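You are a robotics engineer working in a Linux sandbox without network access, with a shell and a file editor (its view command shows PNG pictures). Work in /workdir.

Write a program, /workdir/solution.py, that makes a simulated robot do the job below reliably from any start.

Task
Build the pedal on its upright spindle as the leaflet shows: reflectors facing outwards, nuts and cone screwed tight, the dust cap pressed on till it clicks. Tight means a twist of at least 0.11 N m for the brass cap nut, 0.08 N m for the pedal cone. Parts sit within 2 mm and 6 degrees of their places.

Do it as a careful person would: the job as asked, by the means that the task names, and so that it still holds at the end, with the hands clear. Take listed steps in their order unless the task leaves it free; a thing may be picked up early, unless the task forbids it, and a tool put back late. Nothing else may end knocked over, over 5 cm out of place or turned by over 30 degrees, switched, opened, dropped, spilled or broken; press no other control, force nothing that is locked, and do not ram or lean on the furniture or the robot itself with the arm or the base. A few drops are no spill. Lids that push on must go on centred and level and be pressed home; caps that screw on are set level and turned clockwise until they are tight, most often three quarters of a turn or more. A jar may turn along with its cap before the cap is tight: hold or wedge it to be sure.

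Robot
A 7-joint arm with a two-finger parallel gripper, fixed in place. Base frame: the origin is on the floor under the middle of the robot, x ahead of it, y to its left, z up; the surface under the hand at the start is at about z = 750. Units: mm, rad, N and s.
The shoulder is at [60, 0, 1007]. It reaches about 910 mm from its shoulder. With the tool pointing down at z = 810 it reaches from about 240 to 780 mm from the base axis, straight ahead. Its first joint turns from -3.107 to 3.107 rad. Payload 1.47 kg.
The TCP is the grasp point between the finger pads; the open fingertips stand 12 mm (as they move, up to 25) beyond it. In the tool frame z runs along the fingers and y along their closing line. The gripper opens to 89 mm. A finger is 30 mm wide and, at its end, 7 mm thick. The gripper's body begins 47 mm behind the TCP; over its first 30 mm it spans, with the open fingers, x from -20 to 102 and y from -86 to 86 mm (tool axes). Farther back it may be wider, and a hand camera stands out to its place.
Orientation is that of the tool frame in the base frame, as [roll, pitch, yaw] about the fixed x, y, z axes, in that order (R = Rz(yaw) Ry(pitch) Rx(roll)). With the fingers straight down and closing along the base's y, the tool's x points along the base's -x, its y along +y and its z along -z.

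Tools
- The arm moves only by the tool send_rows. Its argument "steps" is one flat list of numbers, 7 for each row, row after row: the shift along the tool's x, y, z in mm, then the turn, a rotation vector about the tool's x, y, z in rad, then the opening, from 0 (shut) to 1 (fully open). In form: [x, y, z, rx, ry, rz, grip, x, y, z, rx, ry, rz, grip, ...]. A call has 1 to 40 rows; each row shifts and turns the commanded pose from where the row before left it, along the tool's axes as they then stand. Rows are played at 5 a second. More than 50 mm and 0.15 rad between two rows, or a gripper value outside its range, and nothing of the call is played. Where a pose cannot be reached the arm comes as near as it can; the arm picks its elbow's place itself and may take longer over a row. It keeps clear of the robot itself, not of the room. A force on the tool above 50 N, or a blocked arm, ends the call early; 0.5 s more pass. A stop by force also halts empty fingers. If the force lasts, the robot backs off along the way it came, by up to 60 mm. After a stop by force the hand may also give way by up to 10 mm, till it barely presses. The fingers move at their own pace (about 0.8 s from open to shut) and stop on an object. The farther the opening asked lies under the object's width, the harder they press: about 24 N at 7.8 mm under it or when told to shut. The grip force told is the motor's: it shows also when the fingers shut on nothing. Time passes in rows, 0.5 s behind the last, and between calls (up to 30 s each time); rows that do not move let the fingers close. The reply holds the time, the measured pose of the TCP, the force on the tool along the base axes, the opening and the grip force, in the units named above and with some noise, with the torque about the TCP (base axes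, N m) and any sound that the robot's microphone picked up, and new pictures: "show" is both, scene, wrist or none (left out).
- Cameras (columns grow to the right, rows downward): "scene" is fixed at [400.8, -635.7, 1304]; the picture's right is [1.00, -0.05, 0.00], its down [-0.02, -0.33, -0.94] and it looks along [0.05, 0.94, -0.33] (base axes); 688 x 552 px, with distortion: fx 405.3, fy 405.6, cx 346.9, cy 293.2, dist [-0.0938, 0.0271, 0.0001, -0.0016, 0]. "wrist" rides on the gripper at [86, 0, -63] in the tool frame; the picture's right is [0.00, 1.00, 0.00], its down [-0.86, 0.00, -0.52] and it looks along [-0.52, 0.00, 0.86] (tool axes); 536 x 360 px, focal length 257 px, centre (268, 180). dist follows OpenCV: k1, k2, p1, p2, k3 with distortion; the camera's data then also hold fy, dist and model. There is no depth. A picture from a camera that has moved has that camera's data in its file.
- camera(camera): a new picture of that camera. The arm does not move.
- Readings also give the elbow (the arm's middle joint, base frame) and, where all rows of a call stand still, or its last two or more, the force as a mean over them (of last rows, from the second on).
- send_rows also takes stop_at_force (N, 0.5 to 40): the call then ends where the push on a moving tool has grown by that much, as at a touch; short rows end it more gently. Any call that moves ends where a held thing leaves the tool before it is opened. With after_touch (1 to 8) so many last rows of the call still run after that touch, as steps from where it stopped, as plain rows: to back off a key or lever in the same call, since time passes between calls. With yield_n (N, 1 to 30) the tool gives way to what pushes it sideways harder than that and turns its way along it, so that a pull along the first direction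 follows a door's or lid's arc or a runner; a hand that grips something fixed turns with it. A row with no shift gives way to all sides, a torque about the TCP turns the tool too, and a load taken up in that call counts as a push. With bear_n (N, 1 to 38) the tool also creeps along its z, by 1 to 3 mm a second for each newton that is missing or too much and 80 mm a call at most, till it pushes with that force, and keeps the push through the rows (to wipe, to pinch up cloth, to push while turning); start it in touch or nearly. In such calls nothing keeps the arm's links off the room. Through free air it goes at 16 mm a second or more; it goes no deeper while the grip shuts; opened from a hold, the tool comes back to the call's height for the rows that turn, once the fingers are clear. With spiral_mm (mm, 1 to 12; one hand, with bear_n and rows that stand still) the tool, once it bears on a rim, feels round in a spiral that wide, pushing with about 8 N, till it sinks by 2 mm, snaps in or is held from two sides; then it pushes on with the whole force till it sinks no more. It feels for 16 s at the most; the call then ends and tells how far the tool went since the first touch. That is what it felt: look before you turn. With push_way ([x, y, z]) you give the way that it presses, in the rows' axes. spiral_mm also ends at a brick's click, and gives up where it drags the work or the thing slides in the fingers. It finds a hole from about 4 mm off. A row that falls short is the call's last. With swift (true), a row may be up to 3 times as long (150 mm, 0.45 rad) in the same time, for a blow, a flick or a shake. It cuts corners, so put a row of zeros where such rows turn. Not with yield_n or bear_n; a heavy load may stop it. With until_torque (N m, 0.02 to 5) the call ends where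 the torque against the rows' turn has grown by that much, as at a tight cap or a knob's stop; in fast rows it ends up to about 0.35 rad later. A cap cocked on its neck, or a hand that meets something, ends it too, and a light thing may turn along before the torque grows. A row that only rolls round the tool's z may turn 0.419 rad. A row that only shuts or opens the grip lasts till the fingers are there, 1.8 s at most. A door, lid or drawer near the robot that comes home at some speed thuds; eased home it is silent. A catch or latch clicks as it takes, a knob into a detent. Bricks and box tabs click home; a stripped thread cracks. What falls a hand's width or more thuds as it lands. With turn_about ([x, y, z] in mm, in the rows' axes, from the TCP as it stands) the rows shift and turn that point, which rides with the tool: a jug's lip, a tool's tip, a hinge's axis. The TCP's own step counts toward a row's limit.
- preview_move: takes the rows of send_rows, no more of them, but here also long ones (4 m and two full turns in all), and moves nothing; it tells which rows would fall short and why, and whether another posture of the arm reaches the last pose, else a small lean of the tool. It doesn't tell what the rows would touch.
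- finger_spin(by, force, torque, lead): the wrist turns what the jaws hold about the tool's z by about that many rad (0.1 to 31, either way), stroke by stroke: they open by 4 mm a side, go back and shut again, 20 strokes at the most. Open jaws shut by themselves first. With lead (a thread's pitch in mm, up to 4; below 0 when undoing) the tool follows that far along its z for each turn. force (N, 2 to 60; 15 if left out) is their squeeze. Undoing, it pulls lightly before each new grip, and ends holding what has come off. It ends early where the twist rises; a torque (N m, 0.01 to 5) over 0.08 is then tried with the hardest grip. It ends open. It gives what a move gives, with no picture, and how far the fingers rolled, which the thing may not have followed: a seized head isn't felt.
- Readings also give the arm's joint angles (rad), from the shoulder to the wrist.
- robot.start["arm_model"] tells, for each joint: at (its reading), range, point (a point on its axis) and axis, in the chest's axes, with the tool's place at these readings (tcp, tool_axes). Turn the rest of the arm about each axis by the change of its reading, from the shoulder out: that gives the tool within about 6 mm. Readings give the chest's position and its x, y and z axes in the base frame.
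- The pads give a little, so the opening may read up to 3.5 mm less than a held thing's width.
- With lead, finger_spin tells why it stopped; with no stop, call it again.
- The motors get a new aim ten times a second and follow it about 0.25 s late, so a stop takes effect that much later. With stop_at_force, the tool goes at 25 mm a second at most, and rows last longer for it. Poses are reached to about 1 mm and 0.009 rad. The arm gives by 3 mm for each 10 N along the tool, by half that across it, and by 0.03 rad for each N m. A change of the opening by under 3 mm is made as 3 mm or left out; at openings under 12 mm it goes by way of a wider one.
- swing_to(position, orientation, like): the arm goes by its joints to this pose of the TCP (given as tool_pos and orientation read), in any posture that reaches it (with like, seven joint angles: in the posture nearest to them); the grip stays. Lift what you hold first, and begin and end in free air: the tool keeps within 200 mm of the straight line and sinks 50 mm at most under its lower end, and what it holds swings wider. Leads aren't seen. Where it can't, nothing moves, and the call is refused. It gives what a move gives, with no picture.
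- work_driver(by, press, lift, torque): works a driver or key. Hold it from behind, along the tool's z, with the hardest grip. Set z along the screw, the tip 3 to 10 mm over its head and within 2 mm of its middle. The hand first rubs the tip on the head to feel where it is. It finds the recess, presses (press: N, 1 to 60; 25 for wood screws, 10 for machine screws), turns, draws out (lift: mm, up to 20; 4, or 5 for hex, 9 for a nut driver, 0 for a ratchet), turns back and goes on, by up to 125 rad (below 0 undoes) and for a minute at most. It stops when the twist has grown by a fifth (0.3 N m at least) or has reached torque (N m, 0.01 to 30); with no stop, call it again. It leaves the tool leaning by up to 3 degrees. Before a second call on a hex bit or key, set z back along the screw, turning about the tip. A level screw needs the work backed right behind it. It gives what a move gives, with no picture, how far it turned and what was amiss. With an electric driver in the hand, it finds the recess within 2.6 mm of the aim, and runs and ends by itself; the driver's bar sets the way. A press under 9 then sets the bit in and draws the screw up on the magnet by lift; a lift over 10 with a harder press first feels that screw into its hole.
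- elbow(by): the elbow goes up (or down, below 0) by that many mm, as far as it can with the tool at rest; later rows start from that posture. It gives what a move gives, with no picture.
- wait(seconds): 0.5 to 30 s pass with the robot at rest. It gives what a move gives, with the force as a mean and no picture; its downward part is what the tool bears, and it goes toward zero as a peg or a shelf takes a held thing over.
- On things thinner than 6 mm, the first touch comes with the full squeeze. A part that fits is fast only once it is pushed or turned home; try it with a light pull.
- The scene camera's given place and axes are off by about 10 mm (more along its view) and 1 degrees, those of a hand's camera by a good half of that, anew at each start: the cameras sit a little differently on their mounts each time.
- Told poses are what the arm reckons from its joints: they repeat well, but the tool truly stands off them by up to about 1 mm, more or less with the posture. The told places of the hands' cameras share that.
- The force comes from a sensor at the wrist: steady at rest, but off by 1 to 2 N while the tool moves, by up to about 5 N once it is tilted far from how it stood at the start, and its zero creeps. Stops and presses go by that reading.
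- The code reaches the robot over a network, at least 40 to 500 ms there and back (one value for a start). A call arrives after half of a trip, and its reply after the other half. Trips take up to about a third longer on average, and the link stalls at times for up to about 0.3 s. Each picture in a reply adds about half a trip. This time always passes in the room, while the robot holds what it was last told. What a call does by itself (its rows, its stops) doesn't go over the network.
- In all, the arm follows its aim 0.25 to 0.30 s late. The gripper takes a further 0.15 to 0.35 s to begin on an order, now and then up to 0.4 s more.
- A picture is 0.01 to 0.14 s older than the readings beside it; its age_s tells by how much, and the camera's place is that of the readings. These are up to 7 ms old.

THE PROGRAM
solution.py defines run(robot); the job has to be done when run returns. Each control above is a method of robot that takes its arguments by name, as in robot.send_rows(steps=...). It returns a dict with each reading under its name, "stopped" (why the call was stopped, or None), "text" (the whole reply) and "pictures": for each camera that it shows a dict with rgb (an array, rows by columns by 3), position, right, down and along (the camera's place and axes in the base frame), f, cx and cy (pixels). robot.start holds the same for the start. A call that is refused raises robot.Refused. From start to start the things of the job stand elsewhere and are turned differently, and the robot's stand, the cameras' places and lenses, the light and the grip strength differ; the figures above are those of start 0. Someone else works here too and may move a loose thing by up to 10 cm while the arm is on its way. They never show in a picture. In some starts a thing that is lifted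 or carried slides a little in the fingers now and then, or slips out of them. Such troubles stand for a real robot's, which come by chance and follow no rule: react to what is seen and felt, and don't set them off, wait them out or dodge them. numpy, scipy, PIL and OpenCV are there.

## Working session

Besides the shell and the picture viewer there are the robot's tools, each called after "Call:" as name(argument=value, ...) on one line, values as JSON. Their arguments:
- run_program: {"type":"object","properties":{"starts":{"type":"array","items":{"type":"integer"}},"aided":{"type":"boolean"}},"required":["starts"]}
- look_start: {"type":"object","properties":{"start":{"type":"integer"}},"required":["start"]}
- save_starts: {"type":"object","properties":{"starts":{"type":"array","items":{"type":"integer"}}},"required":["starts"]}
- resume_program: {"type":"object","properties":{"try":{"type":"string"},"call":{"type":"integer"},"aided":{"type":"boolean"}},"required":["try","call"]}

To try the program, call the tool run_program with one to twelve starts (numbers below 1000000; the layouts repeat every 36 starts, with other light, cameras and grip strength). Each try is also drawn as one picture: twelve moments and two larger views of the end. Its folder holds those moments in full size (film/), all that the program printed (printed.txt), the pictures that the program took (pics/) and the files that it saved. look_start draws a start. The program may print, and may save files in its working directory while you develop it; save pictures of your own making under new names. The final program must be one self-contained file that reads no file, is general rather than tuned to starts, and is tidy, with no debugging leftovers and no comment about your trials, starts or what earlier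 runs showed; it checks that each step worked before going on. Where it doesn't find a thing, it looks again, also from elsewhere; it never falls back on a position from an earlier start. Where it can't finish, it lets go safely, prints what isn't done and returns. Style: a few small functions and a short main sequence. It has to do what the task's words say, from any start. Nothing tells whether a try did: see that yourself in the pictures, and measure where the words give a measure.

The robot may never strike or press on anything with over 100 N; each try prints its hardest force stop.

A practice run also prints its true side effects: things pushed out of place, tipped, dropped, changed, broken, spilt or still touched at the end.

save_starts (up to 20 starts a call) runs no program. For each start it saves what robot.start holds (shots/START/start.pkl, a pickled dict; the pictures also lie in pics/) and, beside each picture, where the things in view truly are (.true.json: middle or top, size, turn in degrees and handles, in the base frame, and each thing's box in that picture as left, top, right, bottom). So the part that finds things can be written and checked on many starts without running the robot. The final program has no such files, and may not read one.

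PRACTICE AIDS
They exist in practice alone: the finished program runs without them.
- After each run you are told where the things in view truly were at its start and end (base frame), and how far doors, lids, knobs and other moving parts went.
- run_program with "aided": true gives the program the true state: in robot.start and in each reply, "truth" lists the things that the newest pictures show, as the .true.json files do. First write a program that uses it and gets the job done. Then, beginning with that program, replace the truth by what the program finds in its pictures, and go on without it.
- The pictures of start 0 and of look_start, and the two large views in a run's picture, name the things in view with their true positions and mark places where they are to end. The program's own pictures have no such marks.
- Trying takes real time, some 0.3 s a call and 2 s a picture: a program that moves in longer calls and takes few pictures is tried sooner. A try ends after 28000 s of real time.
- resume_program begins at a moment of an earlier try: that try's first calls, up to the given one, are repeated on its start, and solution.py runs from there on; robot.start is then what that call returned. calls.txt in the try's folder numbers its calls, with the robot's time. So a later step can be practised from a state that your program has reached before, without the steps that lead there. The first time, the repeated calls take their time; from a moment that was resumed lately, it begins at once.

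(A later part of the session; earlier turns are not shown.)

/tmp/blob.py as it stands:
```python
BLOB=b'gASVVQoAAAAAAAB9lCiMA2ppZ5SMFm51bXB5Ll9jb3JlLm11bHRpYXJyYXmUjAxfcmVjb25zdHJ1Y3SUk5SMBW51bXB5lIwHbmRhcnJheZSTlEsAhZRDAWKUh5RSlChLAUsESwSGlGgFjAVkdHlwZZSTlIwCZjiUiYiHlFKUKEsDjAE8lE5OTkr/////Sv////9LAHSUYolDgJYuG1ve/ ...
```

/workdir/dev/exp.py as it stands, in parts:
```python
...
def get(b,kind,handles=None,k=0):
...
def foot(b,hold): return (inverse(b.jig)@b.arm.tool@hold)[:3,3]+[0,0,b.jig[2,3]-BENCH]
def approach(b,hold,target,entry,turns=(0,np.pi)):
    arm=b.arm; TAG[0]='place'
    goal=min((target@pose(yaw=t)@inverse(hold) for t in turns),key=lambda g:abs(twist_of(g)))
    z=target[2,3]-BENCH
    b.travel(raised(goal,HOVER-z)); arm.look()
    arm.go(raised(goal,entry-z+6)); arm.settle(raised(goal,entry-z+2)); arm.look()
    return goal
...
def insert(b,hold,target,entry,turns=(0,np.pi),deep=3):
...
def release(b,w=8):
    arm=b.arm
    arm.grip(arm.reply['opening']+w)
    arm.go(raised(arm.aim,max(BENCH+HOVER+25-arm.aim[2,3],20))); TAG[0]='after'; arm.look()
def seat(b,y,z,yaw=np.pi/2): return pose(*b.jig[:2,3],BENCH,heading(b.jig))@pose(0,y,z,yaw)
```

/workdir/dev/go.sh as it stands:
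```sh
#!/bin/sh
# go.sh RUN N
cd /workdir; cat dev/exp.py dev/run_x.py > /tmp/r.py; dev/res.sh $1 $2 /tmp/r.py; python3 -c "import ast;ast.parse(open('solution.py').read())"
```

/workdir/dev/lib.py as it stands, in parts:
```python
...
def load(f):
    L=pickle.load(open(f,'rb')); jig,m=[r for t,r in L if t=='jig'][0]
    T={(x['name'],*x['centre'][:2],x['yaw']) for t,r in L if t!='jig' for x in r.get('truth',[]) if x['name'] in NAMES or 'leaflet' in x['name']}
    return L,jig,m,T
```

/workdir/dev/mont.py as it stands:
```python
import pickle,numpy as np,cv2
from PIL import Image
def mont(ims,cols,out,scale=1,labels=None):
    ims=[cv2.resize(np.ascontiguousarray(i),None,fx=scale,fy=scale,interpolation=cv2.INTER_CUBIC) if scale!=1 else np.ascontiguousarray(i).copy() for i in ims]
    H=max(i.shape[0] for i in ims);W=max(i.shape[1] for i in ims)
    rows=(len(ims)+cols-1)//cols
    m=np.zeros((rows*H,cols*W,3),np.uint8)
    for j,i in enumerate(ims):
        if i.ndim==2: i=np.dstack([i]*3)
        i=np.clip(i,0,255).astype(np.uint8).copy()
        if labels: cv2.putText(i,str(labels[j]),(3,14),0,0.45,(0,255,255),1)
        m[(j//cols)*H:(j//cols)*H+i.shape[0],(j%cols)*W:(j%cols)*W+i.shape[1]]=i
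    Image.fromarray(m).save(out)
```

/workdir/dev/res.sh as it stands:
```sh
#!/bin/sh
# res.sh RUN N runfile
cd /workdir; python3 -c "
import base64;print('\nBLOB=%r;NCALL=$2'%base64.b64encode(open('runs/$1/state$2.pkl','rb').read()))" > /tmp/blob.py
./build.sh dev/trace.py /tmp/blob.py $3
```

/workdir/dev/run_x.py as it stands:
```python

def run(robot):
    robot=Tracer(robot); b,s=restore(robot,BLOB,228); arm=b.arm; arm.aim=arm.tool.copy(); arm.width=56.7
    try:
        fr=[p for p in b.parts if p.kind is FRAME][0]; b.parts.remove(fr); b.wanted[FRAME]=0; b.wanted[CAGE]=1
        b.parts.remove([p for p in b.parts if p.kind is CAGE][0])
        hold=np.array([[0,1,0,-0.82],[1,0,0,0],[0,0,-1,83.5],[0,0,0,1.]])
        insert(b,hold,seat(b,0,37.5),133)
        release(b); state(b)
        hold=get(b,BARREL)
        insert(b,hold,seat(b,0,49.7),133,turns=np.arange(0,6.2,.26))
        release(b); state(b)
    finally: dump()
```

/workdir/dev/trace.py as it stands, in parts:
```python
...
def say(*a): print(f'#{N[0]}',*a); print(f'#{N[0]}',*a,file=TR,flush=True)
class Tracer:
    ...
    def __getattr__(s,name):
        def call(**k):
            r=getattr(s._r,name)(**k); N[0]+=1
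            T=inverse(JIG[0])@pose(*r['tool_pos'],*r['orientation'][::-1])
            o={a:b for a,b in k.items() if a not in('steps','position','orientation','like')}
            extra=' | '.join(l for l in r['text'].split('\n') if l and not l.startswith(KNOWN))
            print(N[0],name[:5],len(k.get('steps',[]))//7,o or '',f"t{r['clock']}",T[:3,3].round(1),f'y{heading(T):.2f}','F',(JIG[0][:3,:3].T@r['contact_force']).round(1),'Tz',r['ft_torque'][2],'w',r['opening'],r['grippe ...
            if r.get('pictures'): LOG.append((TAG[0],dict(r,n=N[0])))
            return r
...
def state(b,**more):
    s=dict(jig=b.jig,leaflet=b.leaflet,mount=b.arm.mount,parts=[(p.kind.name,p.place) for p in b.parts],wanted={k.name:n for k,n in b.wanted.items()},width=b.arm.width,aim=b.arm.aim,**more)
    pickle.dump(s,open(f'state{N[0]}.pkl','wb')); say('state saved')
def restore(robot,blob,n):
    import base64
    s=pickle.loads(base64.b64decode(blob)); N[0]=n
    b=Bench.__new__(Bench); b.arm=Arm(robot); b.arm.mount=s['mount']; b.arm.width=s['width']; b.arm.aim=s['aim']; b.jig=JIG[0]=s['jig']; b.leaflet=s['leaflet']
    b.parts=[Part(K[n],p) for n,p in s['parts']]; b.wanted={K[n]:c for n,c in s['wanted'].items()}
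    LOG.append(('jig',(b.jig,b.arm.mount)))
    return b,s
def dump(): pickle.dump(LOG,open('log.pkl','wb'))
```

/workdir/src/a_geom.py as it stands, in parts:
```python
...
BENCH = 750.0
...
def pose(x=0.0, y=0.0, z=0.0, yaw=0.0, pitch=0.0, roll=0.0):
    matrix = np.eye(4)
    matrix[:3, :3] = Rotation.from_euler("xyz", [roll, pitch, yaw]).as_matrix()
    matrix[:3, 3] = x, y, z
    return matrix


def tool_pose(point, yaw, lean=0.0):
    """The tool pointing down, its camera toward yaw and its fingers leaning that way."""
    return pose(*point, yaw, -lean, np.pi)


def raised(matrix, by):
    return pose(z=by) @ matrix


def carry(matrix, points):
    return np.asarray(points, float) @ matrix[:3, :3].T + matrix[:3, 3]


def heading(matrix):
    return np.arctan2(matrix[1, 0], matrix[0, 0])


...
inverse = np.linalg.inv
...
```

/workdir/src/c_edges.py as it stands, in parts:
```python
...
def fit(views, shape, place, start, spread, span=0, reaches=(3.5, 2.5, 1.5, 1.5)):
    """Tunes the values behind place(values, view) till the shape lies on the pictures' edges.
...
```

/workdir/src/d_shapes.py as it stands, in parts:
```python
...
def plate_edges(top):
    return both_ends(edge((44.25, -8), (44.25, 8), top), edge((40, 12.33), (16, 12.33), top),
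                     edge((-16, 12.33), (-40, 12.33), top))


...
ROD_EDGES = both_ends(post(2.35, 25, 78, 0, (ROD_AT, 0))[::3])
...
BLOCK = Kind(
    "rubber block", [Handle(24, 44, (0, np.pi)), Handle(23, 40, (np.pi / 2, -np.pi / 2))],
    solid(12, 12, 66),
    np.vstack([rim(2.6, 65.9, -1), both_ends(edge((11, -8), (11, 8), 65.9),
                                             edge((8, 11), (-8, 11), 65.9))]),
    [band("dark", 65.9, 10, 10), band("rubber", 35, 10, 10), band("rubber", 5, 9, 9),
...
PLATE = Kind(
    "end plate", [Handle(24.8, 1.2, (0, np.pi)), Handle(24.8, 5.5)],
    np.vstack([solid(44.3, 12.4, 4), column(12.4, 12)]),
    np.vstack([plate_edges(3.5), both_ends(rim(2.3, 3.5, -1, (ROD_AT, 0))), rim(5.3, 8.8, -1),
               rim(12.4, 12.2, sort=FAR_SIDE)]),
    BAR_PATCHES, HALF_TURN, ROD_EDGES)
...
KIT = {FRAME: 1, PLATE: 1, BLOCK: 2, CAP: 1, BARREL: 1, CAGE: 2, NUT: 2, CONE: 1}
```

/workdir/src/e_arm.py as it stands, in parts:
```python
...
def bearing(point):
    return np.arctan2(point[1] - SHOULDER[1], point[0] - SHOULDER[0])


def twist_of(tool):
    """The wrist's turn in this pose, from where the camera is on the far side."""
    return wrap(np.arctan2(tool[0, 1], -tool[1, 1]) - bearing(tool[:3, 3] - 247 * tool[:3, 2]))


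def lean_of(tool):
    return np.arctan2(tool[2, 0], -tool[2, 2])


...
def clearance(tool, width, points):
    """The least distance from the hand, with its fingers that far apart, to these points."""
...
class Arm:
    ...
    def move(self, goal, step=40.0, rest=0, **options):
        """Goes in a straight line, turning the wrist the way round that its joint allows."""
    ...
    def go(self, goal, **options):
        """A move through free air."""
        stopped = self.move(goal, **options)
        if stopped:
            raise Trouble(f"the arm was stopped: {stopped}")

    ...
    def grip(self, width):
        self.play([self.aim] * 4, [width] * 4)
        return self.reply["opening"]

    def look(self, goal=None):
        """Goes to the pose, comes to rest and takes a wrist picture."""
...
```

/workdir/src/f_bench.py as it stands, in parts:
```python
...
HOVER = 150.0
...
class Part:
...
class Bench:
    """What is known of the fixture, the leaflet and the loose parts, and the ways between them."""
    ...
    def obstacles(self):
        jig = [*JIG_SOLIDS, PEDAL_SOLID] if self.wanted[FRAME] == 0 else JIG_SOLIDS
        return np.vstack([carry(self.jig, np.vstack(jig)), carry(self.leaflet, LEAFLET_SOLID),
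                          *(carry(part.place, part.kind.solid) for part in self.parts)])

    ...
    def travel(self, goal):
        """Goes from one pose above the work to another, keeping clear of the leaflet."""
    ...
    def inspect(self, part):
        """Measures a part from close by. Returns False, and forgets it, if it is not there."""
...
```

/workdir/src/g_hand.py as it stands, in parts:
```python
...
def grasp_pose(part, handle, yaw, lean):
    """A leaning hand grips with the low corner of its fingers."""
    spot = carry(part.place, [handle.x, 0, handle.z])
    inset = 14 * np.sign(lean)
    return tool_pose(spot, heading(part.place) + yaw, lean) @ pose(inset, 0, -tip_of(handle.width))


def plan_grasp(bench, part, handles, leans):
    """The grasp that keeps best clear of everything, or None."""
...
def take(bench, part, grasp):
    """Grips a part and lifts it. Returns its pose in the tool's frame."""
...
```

Call:
resume_program(try="020_start6", call=228)

```text
start 6: the program ran to its end; ended at 580 s after 51 calls; force stops 0; side effects: none; picture: runs/021_start6/film.png
truly, at the start (base frame, mm): pedal ball cage middle [359.0, -194.0, 753.0], turned 31.0 degrees; pedal frame middle [353.0, -97.0, 791.0], turned -105.0 degrees; pedal barrel middle [502.0, 226.0, 778.0], turned 173.0 degrees; rubber pedal block middle [494.0, 81.0, 783.0], turned -115.0 degrees; rubber pedal block middle [519.0, 20.0, 783.0], turned -88.0 degrees; pedal end plate middle [436.0, 13.0, 756.0], turned 156.0 degrees; pedal ball cage middle [370.0, -293.0, 753.0], turned 7.0 degrees; brass cap nut middle [462.0, -424.0, 756.0], turned -76.0 degrees; brass cap nut middle [460.0, 124.0, 756.0], turned 80.0 degrees; pedal cone middle [559.0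, -113.0, 755.0], turned -148.0 degrees; pedal dust cap middle [337.0, -416.0, 766.0], turned -27.0 degrees; pedal leaflet middle [694.0, -80.0, 883.0], turned -90.0 degrees
truly, at the end (base frame, mm): pedal ball cage middle [359.0, -194.0, 753.0], turned 31.0 degrees; pedal frame middle [416.0, -91.0, 781.0], turned -114.0 degrees; pedal barrel middle [440.0, -80.0, 819.0], turned 118.0 degrees; rubber pedal block middle [494.0, 81.0, 783.0], turned -115.0 degrees; rubber pedal block middle [519.0, 20.0, 783.0], turned -88.0 degrees; pedal end plate middle [436.0, 13.0, 756.0], turned 156.0 degrees; pedal ball cage middle [440.0, -80.0, 787.0], turned -50.0 degrees; brass cap nut middle [462.0, -424.0, 756.0], turned -76.0 degrees; brass cap nut middle [460.0, 124.0, 756.0], turned 80.0 degrees; pedal cone middle [559.0, -113.0, 755.0], turned -148.0 degrees; pedal dust cap middle [337.0, -416.0, 766.0], turned -27.0 degrees; pedal leaflet middle [694.0, -80.0, 883.0], turned -90.0 degrees
#242 down False [-0.62 -0.04 34.2 ] [0.2, 0.6, 0.2]
#246 state saved
#258 took barrel hold [ 0.75  0.09 59.8 ] opening 18.9 grasp view says [ 0.26 -0.11 -0.  ] 0.45
#275 down False [ 0.58 -0.37 47.4 ] [0.7, -2.3, 1.1]
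#279 state saved
```

```bash
cd /workdir && head -20 runs/021_start6/trace.txt | cut -c1-240; tail -5 runs/020_start6/trace.txt | cut -c1-240; cat runs/020_start6/calls.txt | tail -26 | cut -c1-150
```

```text
229 send_ 3  t482.8 [  1.9   0.7 233.5] y0.00 F [0.  0.7 0.4] Tz 0.0 w 56.4 0.0 
230 send_ 2 {'show': 'wrist'} t484.2 [  1.3   0.5 233.4] y-0.00 F [-0.2  0.6  0.1] Tz 0.0 w 56.4 0.2 mean force: [-0.09, 0.58, 0.04]
231 send_ 1  t485.6 [  1.5  -0.5 223.5] y-0.00 F [0.  0.4 0. ] Tz 0.0 w 56.4 0.1 
232 send_ 2  t487.0 [  0.5   0.3 219.2] y-0.00 F [0.  0.4 0. ] Tz 0.0 w 56.4 0.1 
233 send_ 1  t488.1 [  1.3  -0.3 223.8] y-0.00 F [-0.1  0.5  0. ] Tz 0.0 w 56.4 0.1 
234 send_ 2  t489.5 [  0.9  -0.4 219.3] y-0.00 F [ 0.2  0.6 -0.1] Tz 0.0 w 56.4 0.1 
235 send_ 1  t490.7 [  1.2  -0.6 222.9] y-0.00 F [0.1 0.8 0.1] Tz 0.0 w 56.4 0.2 
236 send_ 2  t492.1 [  0.8   0.9 219.3] y-0.00 F [-0.1  0.4  0.1] Tz 0.0 w 56.4 0.0 
237 send_ 1  t493.2 [  1.   -0.4 223.1] y-0.00 F [0.  0.7 0.1] Tz -0.01 w 56.4 0.1 
238 send_ 2  t494.6 [  1.3  -0.3 219.5] y-0.00 F [-0.1  0.7  0.2] Tz 0.0 w 56.4 0.0 
239 send_ 1  t495.8 [  0.9  -0.5 224. ] y-0.00 F [0.1 0.6 0.1] Tz -0.01 w 56.4 0.0 
240 send_ 2  t497.1 [  0.   -0.  219.4] y-0.00 F [ 0.   0.5 -0.1] Tz 0.0 w 56.4 0.1 
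241 send_ 2 {'show': 'wrist'} t498.5 [  0.1  -0.  219.5] y-0.00 F [-0.1  0.4  0. ] Tz 0.01 w 56.4 0.1 mean force: [0.03, 0.47, 0.02]
242 send_ 3 {'stop_at_force': 5} t503.7 [  0.5   0.1 118.6] y-0.00 F [0.2 0.6 0.2] Tz 0.0 w 56.4 0.1 
#242 down False [-0.62 -0.04 34.2 ] [0.2, 0.6, 0.2]
243 send_ 2 {'show': 'wrist'} t505.1 [  0.5   0.1 118.8] y-0.00 F [0.2 0.6 0.4] Tz 0.0 w 56.4 0.0 mean force: [0.12, 0.64, 0.29]
244 send_ 4  t507.5 [  0.5   0.1 118.8] y-0.00 F [0.2 0.7 0.4] Tz 0.0 w 64.5 0.1 mean force: [0.13, 0.68, 0.29]
245 send_ 2  t508.8 [  0.6  -0.1 175.8] y-0.00 F [-0.1  0.6  0.1] Tz -0.01 w 64.5 0.1 
246 send_ 2 {'show': 'wrist'} t510.2 [  0.6  -0.1 175.3] y-0.00 F [0.1 0.7 0. ] Tz -0.01 w 64.5 0.2 mean force: [0.06, 0.74, -0.02]
#246 state saved
#226 (0, 0, -85) None 66.7 473.9 [0.1, 0.6, -0.9]
227 send_ 3 {'show': 'wrist'} t475.6 [-86.2 -16.5 177.3] y-0.27 F [ 0.   0.6 -0.9] Tz 0.0 w 66.7 27.3 
#227 (0, 0, 85) None 66.7 475.6 [0.0, 0.6, -0.9]
228 send_ 2 {'show': 'wrist'} t477.2 [-85.4 -16.  237.4] y-0.27 F [ 0.   0.5 -0.6] Tz 0.0 w 66.7 26.9 
#228 (0, 0, 60) None 66.7 477.2 [0.0, 0.5, -0.6]
203 432.8 s send_rows
204 435.6 s send_rows
205 436.9 s send_rows
206 438.5 s send_rows
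207 440.1 s send_rows
208 441.7 s send_rows
209 443.3 s send_rows
210 444.9 s send_rows
211 446.6 s send_rows
212 448.2 s send_rows
213 449.8 s send_rows
214 451.4 s send_rows
215 453.0 s send_rows
216 454.7 s send_rows
217 456.5 s send_rows
218 458.5 s send_rows
219 460.9 s send_rows
220 463.4 s send_rows
221 465.2 s send_rows
222 466.9 s send_rows
223 468.7 s send_rows
224 470.5 s send_rows
225 472.1 s send_rows
226 473.9 s send_rows
227 475.6 s send_rows
228 477.2 s send_rows
```

View /workdir/runs/021_start6/film.png

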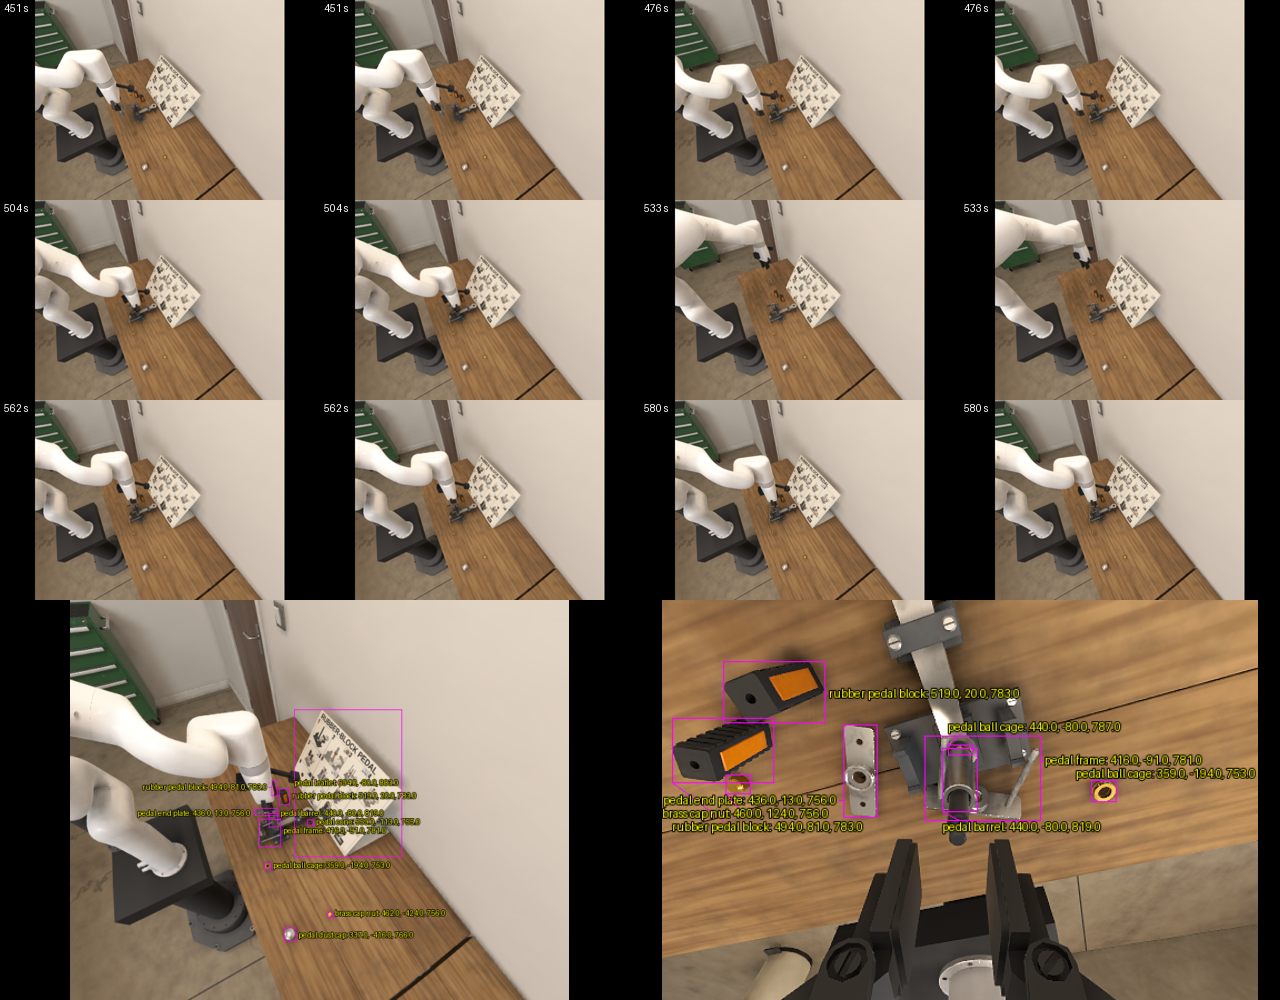

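```bash
cd /workdir && ls runs/021_start6/film runs/021_start6/pics | head -40; python3 - <<'E'
from PIL import Image
import glob
fs=sorted(glob.glob('runs/021_start6/film/*'))
ims=[Image.open(f) for f in fs[:6]]
print([i.size for i in ims])
E
tail -60 runs/021_start6/calls.txt | head -16
```

```text
runs/021_start6/film:
00_451s.png
01_451s.png
02_476s.png
03_476s.png
04_504s.png
05_504s.png
06_533s.png
07_533s.png
08_562s.png
09_562s.png
10_580s.png
11_580s.png

runs/021_start6/pics:
274_wrist.json
274_wrist.png
276_wrist.json
276_wrist.png
287_wrist.json
287_wrist.png
290_wrist.json
290_wrist.png
293_wrist.json
293_wrist.png
295_wrist.json
295_wrist.png
297_wrist.json
297_wrist.png
299_wrist.json
299_wrist.png
304_wrist.json
304_wrist.png
306_wrist.json
306_wrist.png
311_wrist.json
311_wrist.png
323_wrist.json
323_wrist.png
325_wrist.json
[(640, 400), (640, 400), (640, 400), (640, 400), (640, 400), (640, 400)]
220 464.8 s send_rows
221 467.4 s send_rows
222 470.0 s send_rows
223 472.6 s send_rows
224 474.3 s send_rows
225 475.9 s send_rows
226 477.7 s send_rows
227 479.5 s send_rows
228 481.1 s send_rows
229 482.8 s send_rows
230 484.2 s send_rows
231 485.6 s send_rows
232 487.0 s send_rows
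233 488.1 s send_rows
234 489.5 s send_rows
235 490.7 s send_rows
```

```bash
cd /workdir && python3 - <<'E'
from PIL import Image
import glob
fs=sorted(glob.glob('runs/021_start6/film/*'))
W=Image.new('RGB',(1200,600))
for k,f in enumerate([fs[0],fs[2]]):
    W.paste(Image.open(f).crop((200,130,400,330)).resize((600,600),Image.BICUBIC),(600*k,0))
W.save('pics/a.png')
E
paste <(sed -n 200,228p runs/020_start6/calls.txt) <(sed -n 200,228p runs/021_start6/calls.txt)
```

```text
200 428.9 s send_rows	200 428.9 s send_rows
201 430.3 s send_rows	201 430.3 s send_rows
202 431.4 s send_rows	202 431.4 s send_rows
203 432.8 s send_rows	203 432.8 s send_rows
204 435.6 s send_rows	204 435.6 s send_rows
205 436.9 s send_rows	205 436.9 s send_rows
206 438.5 s send_rows	206 438.5 s send_rows
207 440.1 s send_rows	207 440.1 s send_rows
208 441.7 s send_rows	208 441.7 s send_rows
209 443.3 s send_rows	209 443.3 s send_rows
210 444.9 s send_rows	210 444.9 s send_rows
211 446.6 s send_rows	211 446.6 s send_rows
212 448.2 s send_rows	212 448.2 s send_rows
213 449.8 s send_rows	213 449.8 s send_rows
214 451.4 s send_rows	214 451.4 s send_rows
215 453.0 s send_rows	215 453.0 s send_rows
216 454.7 s send_rows	216 454.7 s send_rows
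217 456.5 s send_rows	217 456.5 s send_rows
218 458.5 s send_rows	218 458.4 s send_rows
219 460.9 s send_rows	219 461.6 s send_rows
220 463.4 s send_rows	220 464.8 s send_rows
221 465.2 s send_rows	221 467.4 s send_rows
222 466.9 s send_rows	222 470.0 s send_rows
223 468.7 s send_rows	223 472.6 s send_rows
224 470.5 s send_rows	224 474.3 s send_rows
225 472.1 s send_rows	225 475.9 s send_rows
226 473.9 s send_rows	226 477.7 s send_rows
227 475.6 s send_rows	227 479.5 s send_rows
228 477.2 s send_rows	228 481.1 s send_rows
```

View /workdir/pics/a.png

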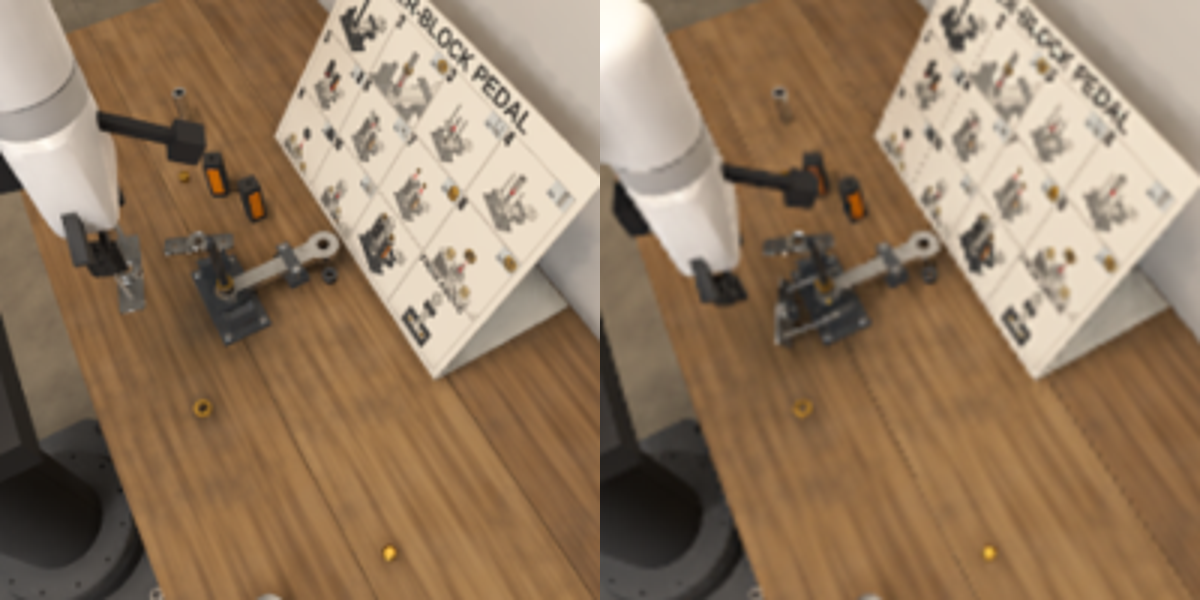

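```bash
cd /workdir && python3 - <<'E'
s=open('dev/run_x.py').read()
s=s.replace("BLOB,228","BLOB,205").replace("        insert(b,hold,seat(b,0,37.5),133)","        arm.go(raised(arm.aim,150)); insert(b,hold,seat(b,0,37.5),133)")
s=s.replace("hold=np.array([[0,1,0,-0.82],[1,0,0,0],[0,0,-1,83.5],[0,0,0,1.]])","hold=np.array([[0,1,0,-0.82],[1,0,0,0],[0,0,-1,83.5],[0,0,0,1.]])")
open('dev/run_x.py','w').write(s)
E
dev/go.sh 017_start6 144
```

```text
(no output)
```

Call:
resume_program(try="018_start6", call=205)

```text
start 6: the program ran to its end; ended at 523 s after 41 calls; force stops 0; side effects: none; picture: runs/022_start6/film.png
truly, at the start (base frame, mm): pedal ball cage middle [359.0, -194.0, 753.0], turned 31.0 degrees; pedal frame middle [353.0, -97.0, 791.0], turned -105.0 degrees; pedal barrel middle [502.0, 226.0, 778.0], turned 173.0 degrees; rubber pedal block middle [494.0, 81.0, 783.0], turned -115.0 degrees; rubber pedal block middle [519.0, 20.0, 783.0], turned -88.0 degrees; pedal end plate middle [436.0, 13.0, 756.0], turned 156.0 degrees; pedal ball cage middle [370.0, -293.0, 753.0], turned 7.0 degrees; brass cap nut middle [462.0, -424.0, 756.0], turned -76.0 degrees; brass cap nut middle [460.0, 124.0, 756.0], turned 80.0 degrees; pedal cone middle [559.0, -113.0, 755.0], turned -148.0 degrees; pedal dust cap middle [337.0, -416.0, 766.0], turned -27.0 degrees; pedal leaflet middle [694.0, -80.0, 883.0], turned -90.0 degrees
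truly, at the end (base frame, mm): pedal ball cage middle [359.0, -194.0, 753.0], turned 31.0 degrees; pedal frame middle [440.0, -80.0, 827.0], turned -89.0 degrees; pedal barrel middle [440.0, -80.0, 827.0], turned 125.0 degrees; rubber pedal block middle [494.0, 81.0, 783.0], turned -115.0 degrees; rubber pedal block middle [519.0, 20.0, 783.0], turned -88.0 degrees; pedal end plate middle [436.0, 13.0, 756.0], turned 156.0 degrees; brass cap nut middle [462.0, -424.0, 756.0], turned -76.0 degrees; brass cap nut middle [460.0, 124.0, 756.0], turned 80.0 degrees; pedal cone middle [559.0, -113.0, 755.0], turned -148.0 degrees; pedal dust cap middle [337.0, -416.0, 766.0], turned -27.0 degrees; pedal leaflet middle [694.0, -80.0, 883.0], turned -90.0 degrees
#212 down True [ 0.31 -0.46 36.  ] [0.2, 0.2, 0.7]
#216 state saved
#229 took barrel hold [-0.7   0.51 59.9 ] opening 18.9 grasp view says [ 0.57 -0.12  0.  ] 0.42
#242 down True [ 0.57 -0.02 48.8 ] [0.0, 0.6, 0.9]
#246 state saved
```

```bash
cd /workdir && cat > dev/show.py <<'E'
import sys,pickle,numpy as np,cv2
from PIL import Image
# show.py RUN n1,n2,... [crop l,t,r,b] [scale] [cols]
L=pickle.load(open(f'/workdir/runs/{sys.argv[1]}/log.pkl','rb'))
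P={r['n']:(t,r) for t,r in L if t!='jig'}
if len(sys.argv)<3: print([(n,t) for n,(t,r) in P.items()]); sys.exit()
ns=[int(x) for x in sys.argv[2].split(',')]
box=[int(x) for x in sys.argv[3].split(',')] if len(sys.argv)>3 else [0,0,536,360]
k=float(sys.argv[4]) if len(sys.argv)>4 else 1; cols=int(sys.argv[5]) if len(sys.argv)>5 else 3
ims=[]
for n in ns:
    im=P[n][1]['pictures']['wrist']['rgb'][box[1]:box[3],box[0]:box[2]]
    im=(255*(im/255)**0.75).astype(np.uint8)
    im=cv2.resize(im,None,fx=k,fy=k,interpolation=cv2.INTER_CUBIC); cv2.putText(im,str(n),(3,14),0,0.5,(255,255,0),1); ims.append(im)
while len(ims)%cols and len(ims)>cols: ims.append(ims[0]*0)
Image.fromarray(np.vstack([np.hstack(ims[i:i+cols]) for i in range(0,len(ims),cols)])).save('/workdir/pics/a.png')
E
python3 dev/show.py 022_start6; cut -c1-200 runs/022_start6/trace.txt | head -12
```

```text
[(208, 'place'), (211, 'place'), (213, 'place'), (216, 'after'), (219, 'inspect'), (221, 'inspect'), (223, 'inspect'), (227, 'take barrel'), (229, 'take barrel'), (234, 'place'), (241, 'place'), (243, 'place'), (246, 'after')]
206 send_ 4  t438.9 [-87.  -17.5 233.9] y-0.28 F [ 0.2  0.5 -0.6] Tz 0.0 w 66.7 27.2 
207 send_ 3  t440.7 [  2.    0.4 233.9] y0.00 F [ 0.1  0.2 -0.6] Tz 0.0 w 66.7 26.5 
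208 send_ 2 {'show': 'wrist'} t442.1 [  1.8   0.3 234.1] y0.00 F [ 0.3  0.3 -0.7] Tz 0.0 w 66.7 27.2 mean force: [0.26, 0.28, -0.62]
209 send_ 1  t443.5 [  0.6  -0.1 223.5] y0.00 F [ 0.3  0.2 -0.6] Tz 0.0 w 66.7 26.9 
210 send_ 2  t444.8 [  1.   -0.2 219.6] y0.00 F [ 0.1  0.4 -0.7] Tz 0.01 w 66.7 27.3 
211 send_ 2 {'show': 'wrist'} t446.2 [  1.   -0.2 219.6] y0.00 F [ 0.1  0.4 -0.6] Tz 0.01 w 66.7 26.1 mean force: [0.14, 0.42, -0.66]
212 send_ 3 {'stop_at_force': 5} t451.7 [  1.1  -0.4 120.4] y0.00 F [0.2 0.2 0.7] Tz -0.01 w 66.7 27.4 stopped in row 3: the force on the tool changed by as much as was asked; the commanded pose now l
#212 down True [ 0.31 -0.46 36.  ] [0.2, 0.2, 0.7]
213 send_ 2 {'show': 'wrist'} t453.1 [  1.1  -0.4 120.4] y0.00 F [0.1 0.6 0.4] Tz -0.01 w 66.7 26.5 mean force: [0.13, 0.55, 0.37]
214 send_ 4  t455.5 [  1.6   0.6 120.2] y0.00 F [0.2 0.8 0.1] Tz 0.01 w 74.8 0.0 mean force: [0.11, 0.63, 0.17]
215 send_ 2  t456.9 [  1.1  -0.  176.1] y0.00 F [0.6 0.6 0.2] Tz 0.0 w 74.8 0.1 
216 send_ 2 {'show': 'wrist'} t458.2 [  1.1  -0.  175.6] y0.00 F [0.3 0.9 0. ] Tz 0.0 w 74.8 0.1 mean force: [0.33, 0.78, 0.0]
```

```bash
cd /workdir && python3 dev/show.py 022_start6 211,213,216,227,229,241,243,246 138,40,398,360 1.4 4
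```

```text
(no output)
```

View /workdir/pics/a.png

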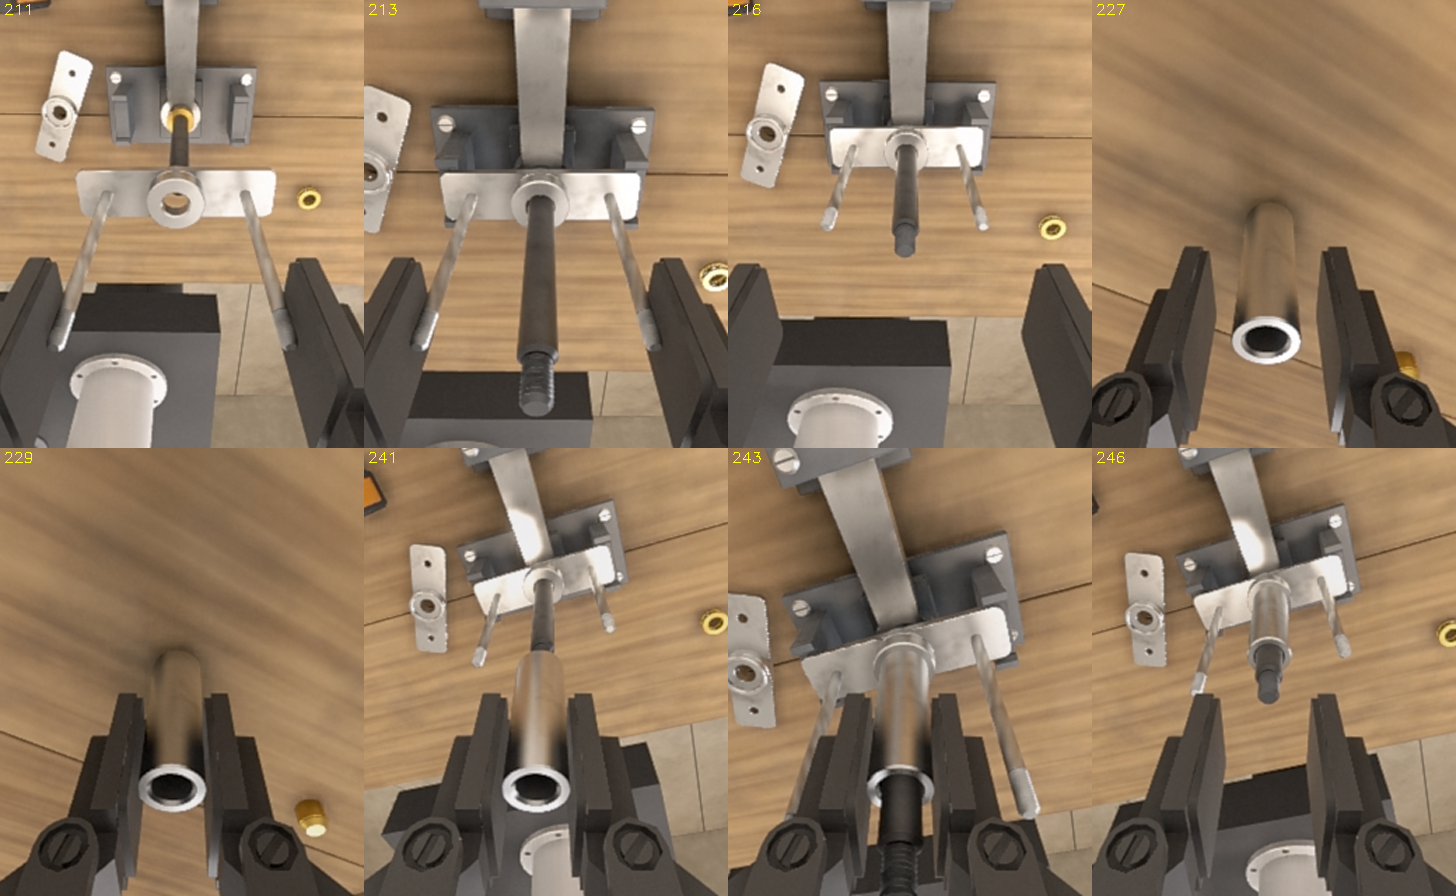

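```bash
cd /workdir && cat >> dev/exp.py <<'E'
def around(b,z=175):
    TAG[0]='around'
    yaw=bearing(b.jig[:3,3]); tw=(1.6,0,-1.6) if twist_of(b.arm.tool)>0 else (-1.6,0,1.6)
    V=[]
    for t in tw:
        g=tool_pose(carry(b.jig,[0,0,z]),yaw+t); b.travel(g); V.append(b.arm.look(g))
    return V
E
cat > dev/run_x.py <<'E'

def run(robot):
    robot=Tracer(robot); b,s=restore(robot,BLOB,NCALL); arm=b.arm
    try:
        V=around(b)
        x,q=fit(V,np.vstack([plate_edges(3.3),ROD_EDGES]),lambda v,_:seat(b,0,36)@pose(*v),[0,0,0,0],[.3,.3,.5,.05]); say('frame',x,q)
        F=seat(b,0,36)@pose(*x)
        for side in (0,np.pi):
            hold=get(b,BLOCK)
            insert(b,hold,F@pose(yaw=side)@pose(31,0,3.5),119,turns=[0])
            release(b); state(b,F=F)
        around(b)
        hold=get(b,PLATE); state(b,F=F,hold=hold)
    finally: dump()
E
dev/go.sh 022_start6 246
```

```text
(no output)
```

Call:
resume_program(try="022_start6", call=246)

```text
start 6: the program crashed; ended at 697 s after 77 calls; force stops 0; side effects: none; picture: runs/023_start6/film.png
truly, at the start (base frame, mm): pedal ball cage middle [359.0, -194.0, 753.0], turned 31.0 degrees; pedal frame middle [353.0, -97.0, 791.0], turned -105.0 degrees; pedal barrel middle [502.0, 226.0, 778.0], turned 173.0 degrees; rubber pedal block middle [494.0, 81.0, 783.0], turned -115.0 degrees; rubber pedal block middle [519.0, 20.0, 783.0], turned -88.0 degrees; pedal end plate middle [436.0, 13.0, 756.0], turned 156.0 degrees; pedal ball cage middle [370.0, -293.0, 753.0], turned 7.0 degrees; brass cap nut middle [462.0, -424.0, 756.0], turned -76.0 degrees; brass cap nut middle [460.0, 124.0, 756.0], turned 80.0 degrees; pedal cone middle [559.0, -113.0, 755.0], turned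 -148.0 degrees; pedal dust cap middle [337.0, -416.0, 766.0], turned -27.0 degrees; pedal leaflet middle [694.0, -80.0, 883.0], turned -90.0 degrees
truly, at the end (base frame, mm): pedal ball cage middle [359.0, -194.0, 753.0], turned 31.0 degrees; pedal frame middle [440.0, -80.0, 827.0], turned -89.0 degrees; pedal barrel middle [440.0, -80.0, 827.0], turned 120.0 degrees; rubber pedal block middle [440.0, -48.0, 823.0], turned 91.0 degrees; rubber pedal block middle [441.0, -111.0, 823.0], turned -89.0 degrees; pedal end plate middle [436.0, 13.0, 756.0], turned 156.0 degrees; brass cap nut middle [462.0, -424.0, 756.0], turned -76.0 degrees; brass cap nut middle [460.0, 124.0, 756.0], turned 80.0 degrees; pedal cone middle [559.0, -113.0, 755.0], turned -148.0 degrees; pedal dust cap middle [337.0, -416.0, 766.0], turned -27.0 degrees; pedal leaflet middle [694.0, -80.0, 883.0], turned -90.0 degrees
#253 frame [ 0.22 -0.19 -0.42  0.02] 0.7412935323383084
#265 took rubber block hold [-0.26  0.12 69.1 ] opening 23.2 grasp view says [ 1.41 -0.01  0.  ] 0.75
#275 down True [ -0.26  30.82 116.7 ] [0.4, 0.6, -0.5]
#277 spiral [-1.4  29.56 40.26] ['mean force: [0.02, 0.21, 3.39]', 'the tool went since the first touch: [-4.1, -0.9, 0.4]', 'stopped in row 4: it sank and bears again, or is held from two sides; the commanded pose is now the measured one']
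#281 state saved
#297 took rubber block hold [-0.24 -0.51 68.6 ] opening 23.2 grasp view says [1.54 0.01 0.  ] 0.63
#305 down True [  0.4  -31.01  40.2 ] [-0.5, 0.6, 0.7]
#309 state saved
Traceback (most recent call last):
  File "solution.py", line 956, in run
    hold=get(b,PLATE); state(b,F=F,hold=hold)
  File "solution.py", line 908, in get
    hold=take(b,part,g); b.wanted[kind]-=1
  File "solution.py", line 850, in take
    arm.width = grasp.opening
                ^^^^^^^^^^^^^
AttributeError: 'NoneType' object has no attribute 'opening'
```

```bash
cd /workdir && sed -n 27,40p runs/023_start6/trace.txt | cut -c1-210; python3 dev/show.py 023_start6; python3 dev/show.py 023_start6 263,265,274,276,278,281,306,309 138,40,398,360 1.4 4
```

```text
271 send_ 2  t583.2 [  0.1  30.9 190.6] y-1.54 F [ 0.2  0.8 -0.1] Tz -0.01 w 23.2 23.8 
272 send_ 1  t584.4 [ -0.4  31.2 194.8] y-1.54 F [ 0.1  1.  -0.3] Tz 0.01 w 23.2 24.3 
273 send_ 2  t585.7 [ -0.5  31.  191.3] y-1.54 F [ 0.1  0.7 -0.3] Tz 0.0 w 23.2 24.1 
274 send_ 2 {'show': 'wrist'} t587.1 [ -0.5  31.  191.4] y-1.54 F [ 0.2  0.7 -0.4] Tz 0.0 w 23.2 23.7 mean force: [0.16, 0.68, -0.28]
275 send_ 3 {'stop_at_force': 5} t588.8 [ -0.3  30.7 186.7] y-1.54 F [ 0.4  0.6 -0.5] Tz -0.01 w 23.2 23.7 stopped in row 1: the force on the tool changed by as much as was asked; the commanded pose now lies on
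#275 down True [ -0.26  30.82 116.7 ] [0.4, 0.6, -0.5]
276 send_ 2 {'show': 'wrist'} t590.1 [ -0.4  30.6 186.9] y-1.54 F [ 0.3  0.5 -0.5] Tz -0.01 w 23.2 24.4 mean force: [0.29, 0.57, -0.49]
277 send_ 4 {'bear_n': 8, 'spiral_mm': 3} t602.9 [ -4.2  29.6 110.2] y-1.56 F [0.6 0.5 0.4] Tz 0.0 w 23.2 23.8 mean force: [0.02, 0.21, 3.39] | the tool went since the first touch: [-4.1, -0.9, 0.4] | stopped i
#277 spiral [-1.4  29.56 40.26] ['mean force: [0.02, 0.21, 3.39]', 'the tool went since the first touch: [-4.1, -0.9, 0.4]', 'stopped in row 4: it sank and bears again, or is held from two sides; the commanded 
278 send_ 2 {'show': 'wrist'} t604.2 [ -4.1  29.6 110.2] y-1.56 F [0.3 1.2 0.5] Tz -0.01 w 23.2 23.5 mean force: [0.42, 1.02, 0.59]
279 send_ 4  t606.6 [ -4.1  29.6 110.2] y-1.56 F [0.2 0.7 0.3] Tz -0.01 w 31.3 0.1 mean force: [0.27, 0.82, 0.29]
280 send_ 2  t608.0 [ -4.5  29.1 176.2] y-1.56 F [0.3 0.9 0.2] Tz -0.01 w 31.3 0.1 
281 send_ 2 {'show': 'wrist'} t609.3 [ -4.3  29.  175.9] y-1.56 F [0.  0.9 0.3] Tz -0.01 w 31.3 0.0 mean force: [0.01, 0.9, 0.22]
#281 state saved
[(248, 'around'), (250, 'around'), (253, 'around'), (255, 'inspect'), (257, 'inspect'), (259, 'inspect'), (263, 'take rubber block'), (265, 'take rubber block'), (269, 'place'), (274, 'place'), (276, 'place'), (278, 'place'), (281, 'after'), (284, 'inspect'), (287, 'inspect'), (290, 'inspect'), (295, 'take rubber block'), (297, 'take rubber block'), (301, 'place'), (304, 'place'), (306, 'place'), (309, 'after'), (311, 'around'), (313, 'around'), (316, 'around'), (318, 'inspect'), (320, 'inspect'), (323, 'inspect')]
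```

View /workdir/pics/a.png

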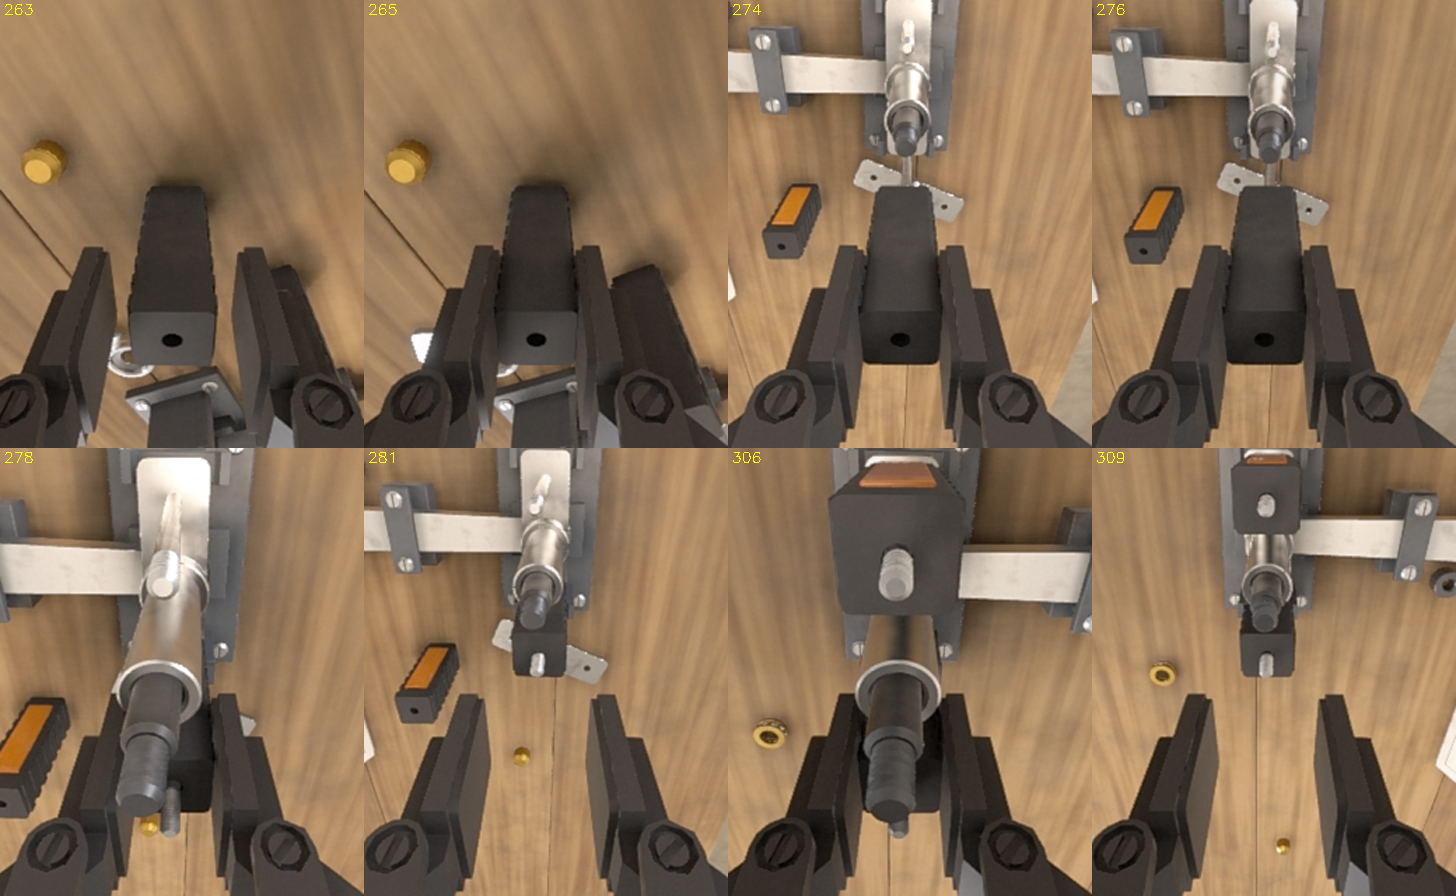

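```bash
cd /workdir && cat > /tmp/t.py <<'E'
exec(open('/workdir/dev/lib.py').read())
s=pickle.load(open('/workdir/runs/023_start6/state309.pkl','rb'))
K={k.name:k for k in KIT}
b=Bench.__new__(Bench); b.jig=s['jig']; b.leaflet=s['leaflet']; b.parts=[Part(K[n],p) for n,p in s['parts']]; b.wanted={K[n]:c for n,c in s['wanted'].items()}
p=[p for p in b.parts if p.kind is PLATE][0]
pts=b.obstacles()
for h in PLATE.handles:
  for lean in (0,-0.2,-0.35):
    print(lean,[(int(np.degrees(y)),round(clearance(grasp_pose(p,h,y,lean),h.width+14,pts),1)) for y in h.yaws[::2] ])
E
python3 /tmp/t.py | sed 's/np.float64//g'
```

```text
0 [(0, (0.0))]
-0.2 [(0, (0.0))]
-0.35 [(0, (0.0))]
0 [(0, (0.0)), (29, (0.0)), (59, (0.0)), (90, (0.0)), (119, (0.0)), (150, (0.0)), (180, (0.0)), (210, (0.0)), (239, (0.0)), (270, (0.0)), (300, (0.0)), (330, (0.0))]
-0.2 [(0, (0.0)), (29, (0.0)), (59, (0.0)), (90, (0.0)), (119, (0.0)), (150, (0.0)), (180, (0.0)), (210, (0.0)), (239, (0.0)), (270, (0.0)), (300, (0.0)), (330, (0.0))]
-0.35 [(0, (0.0)), (29, (0.0)), (59, (0.0)), (90, (0.0)), (119, (0.0)), (150, (0.0)), (180, (0.0)), (210, (0.0)), (239, (1.0)), (270, (2.3)), (300, (2.0)), (330, (4.4))]
```

```bash
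cd /workdir && cat >> dev/exp.py <<'E'
def relay(b,part,spot,turn):
    arm=b.arm
    own=part; b.parts.remove(part)
    g=plan_grasp(b,part,part.kind.handles,[0,-.2,-.35,-.5,.2,.4,.6]); b.parts.append(part)
    say('relay grasp',g.handle.z,lean_of(g.tool),twist_of(g.tool))
    hold=take(b,part,g)
    place=pose(*carry(b.jig,[*spot,0])[:2],BENCH,heading(part.place)+turn)
    goal=place@inverse(hold); b.travel(raised(goal,HOVER)); arm.go(raised(goal,8)); st=arm.move(raised(goal,-3),stop_at_force=3); say('set down',bool(st),foot(b,hold))
    arm.grip(g.opening); arm.go(raised(arm.aim,HOVER)); part.place=place; b.parts.append(part)
E
cat > dev/run_x.py <<'E'

def run(robot):
    robot=Tracer(robot); b,s=restore(robot,BLOB,NCALL); arm=b.arm; F=s['F']
    try:
        p=[p for p in b.parts if p.kind is PLATE][0]; b.inspect(p)
        relay(b,p,(20,260),1.2)
        hold=get(b,PLATE); state(b,F=F,hold=hold)
        goal=approach(b,hold,F@pose(0,0,70),133); state(b,F=F,hold=hold,goal=goal)
        for k in range(3):
            st=arm.move(raised(goal,-3),stop_at_force=8,show='wrist'); say('down',bool(st),foot(b,hold),arm.reply['contact_force'],arm.reply['ft_torque'])
            if foot(b,hold)[2]<108: break
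        state(b,F=F,hold=hold,goal=goal)
    finally: dump()
E
dev/go.sh 023_start6 309
```

```text
(no output)
```

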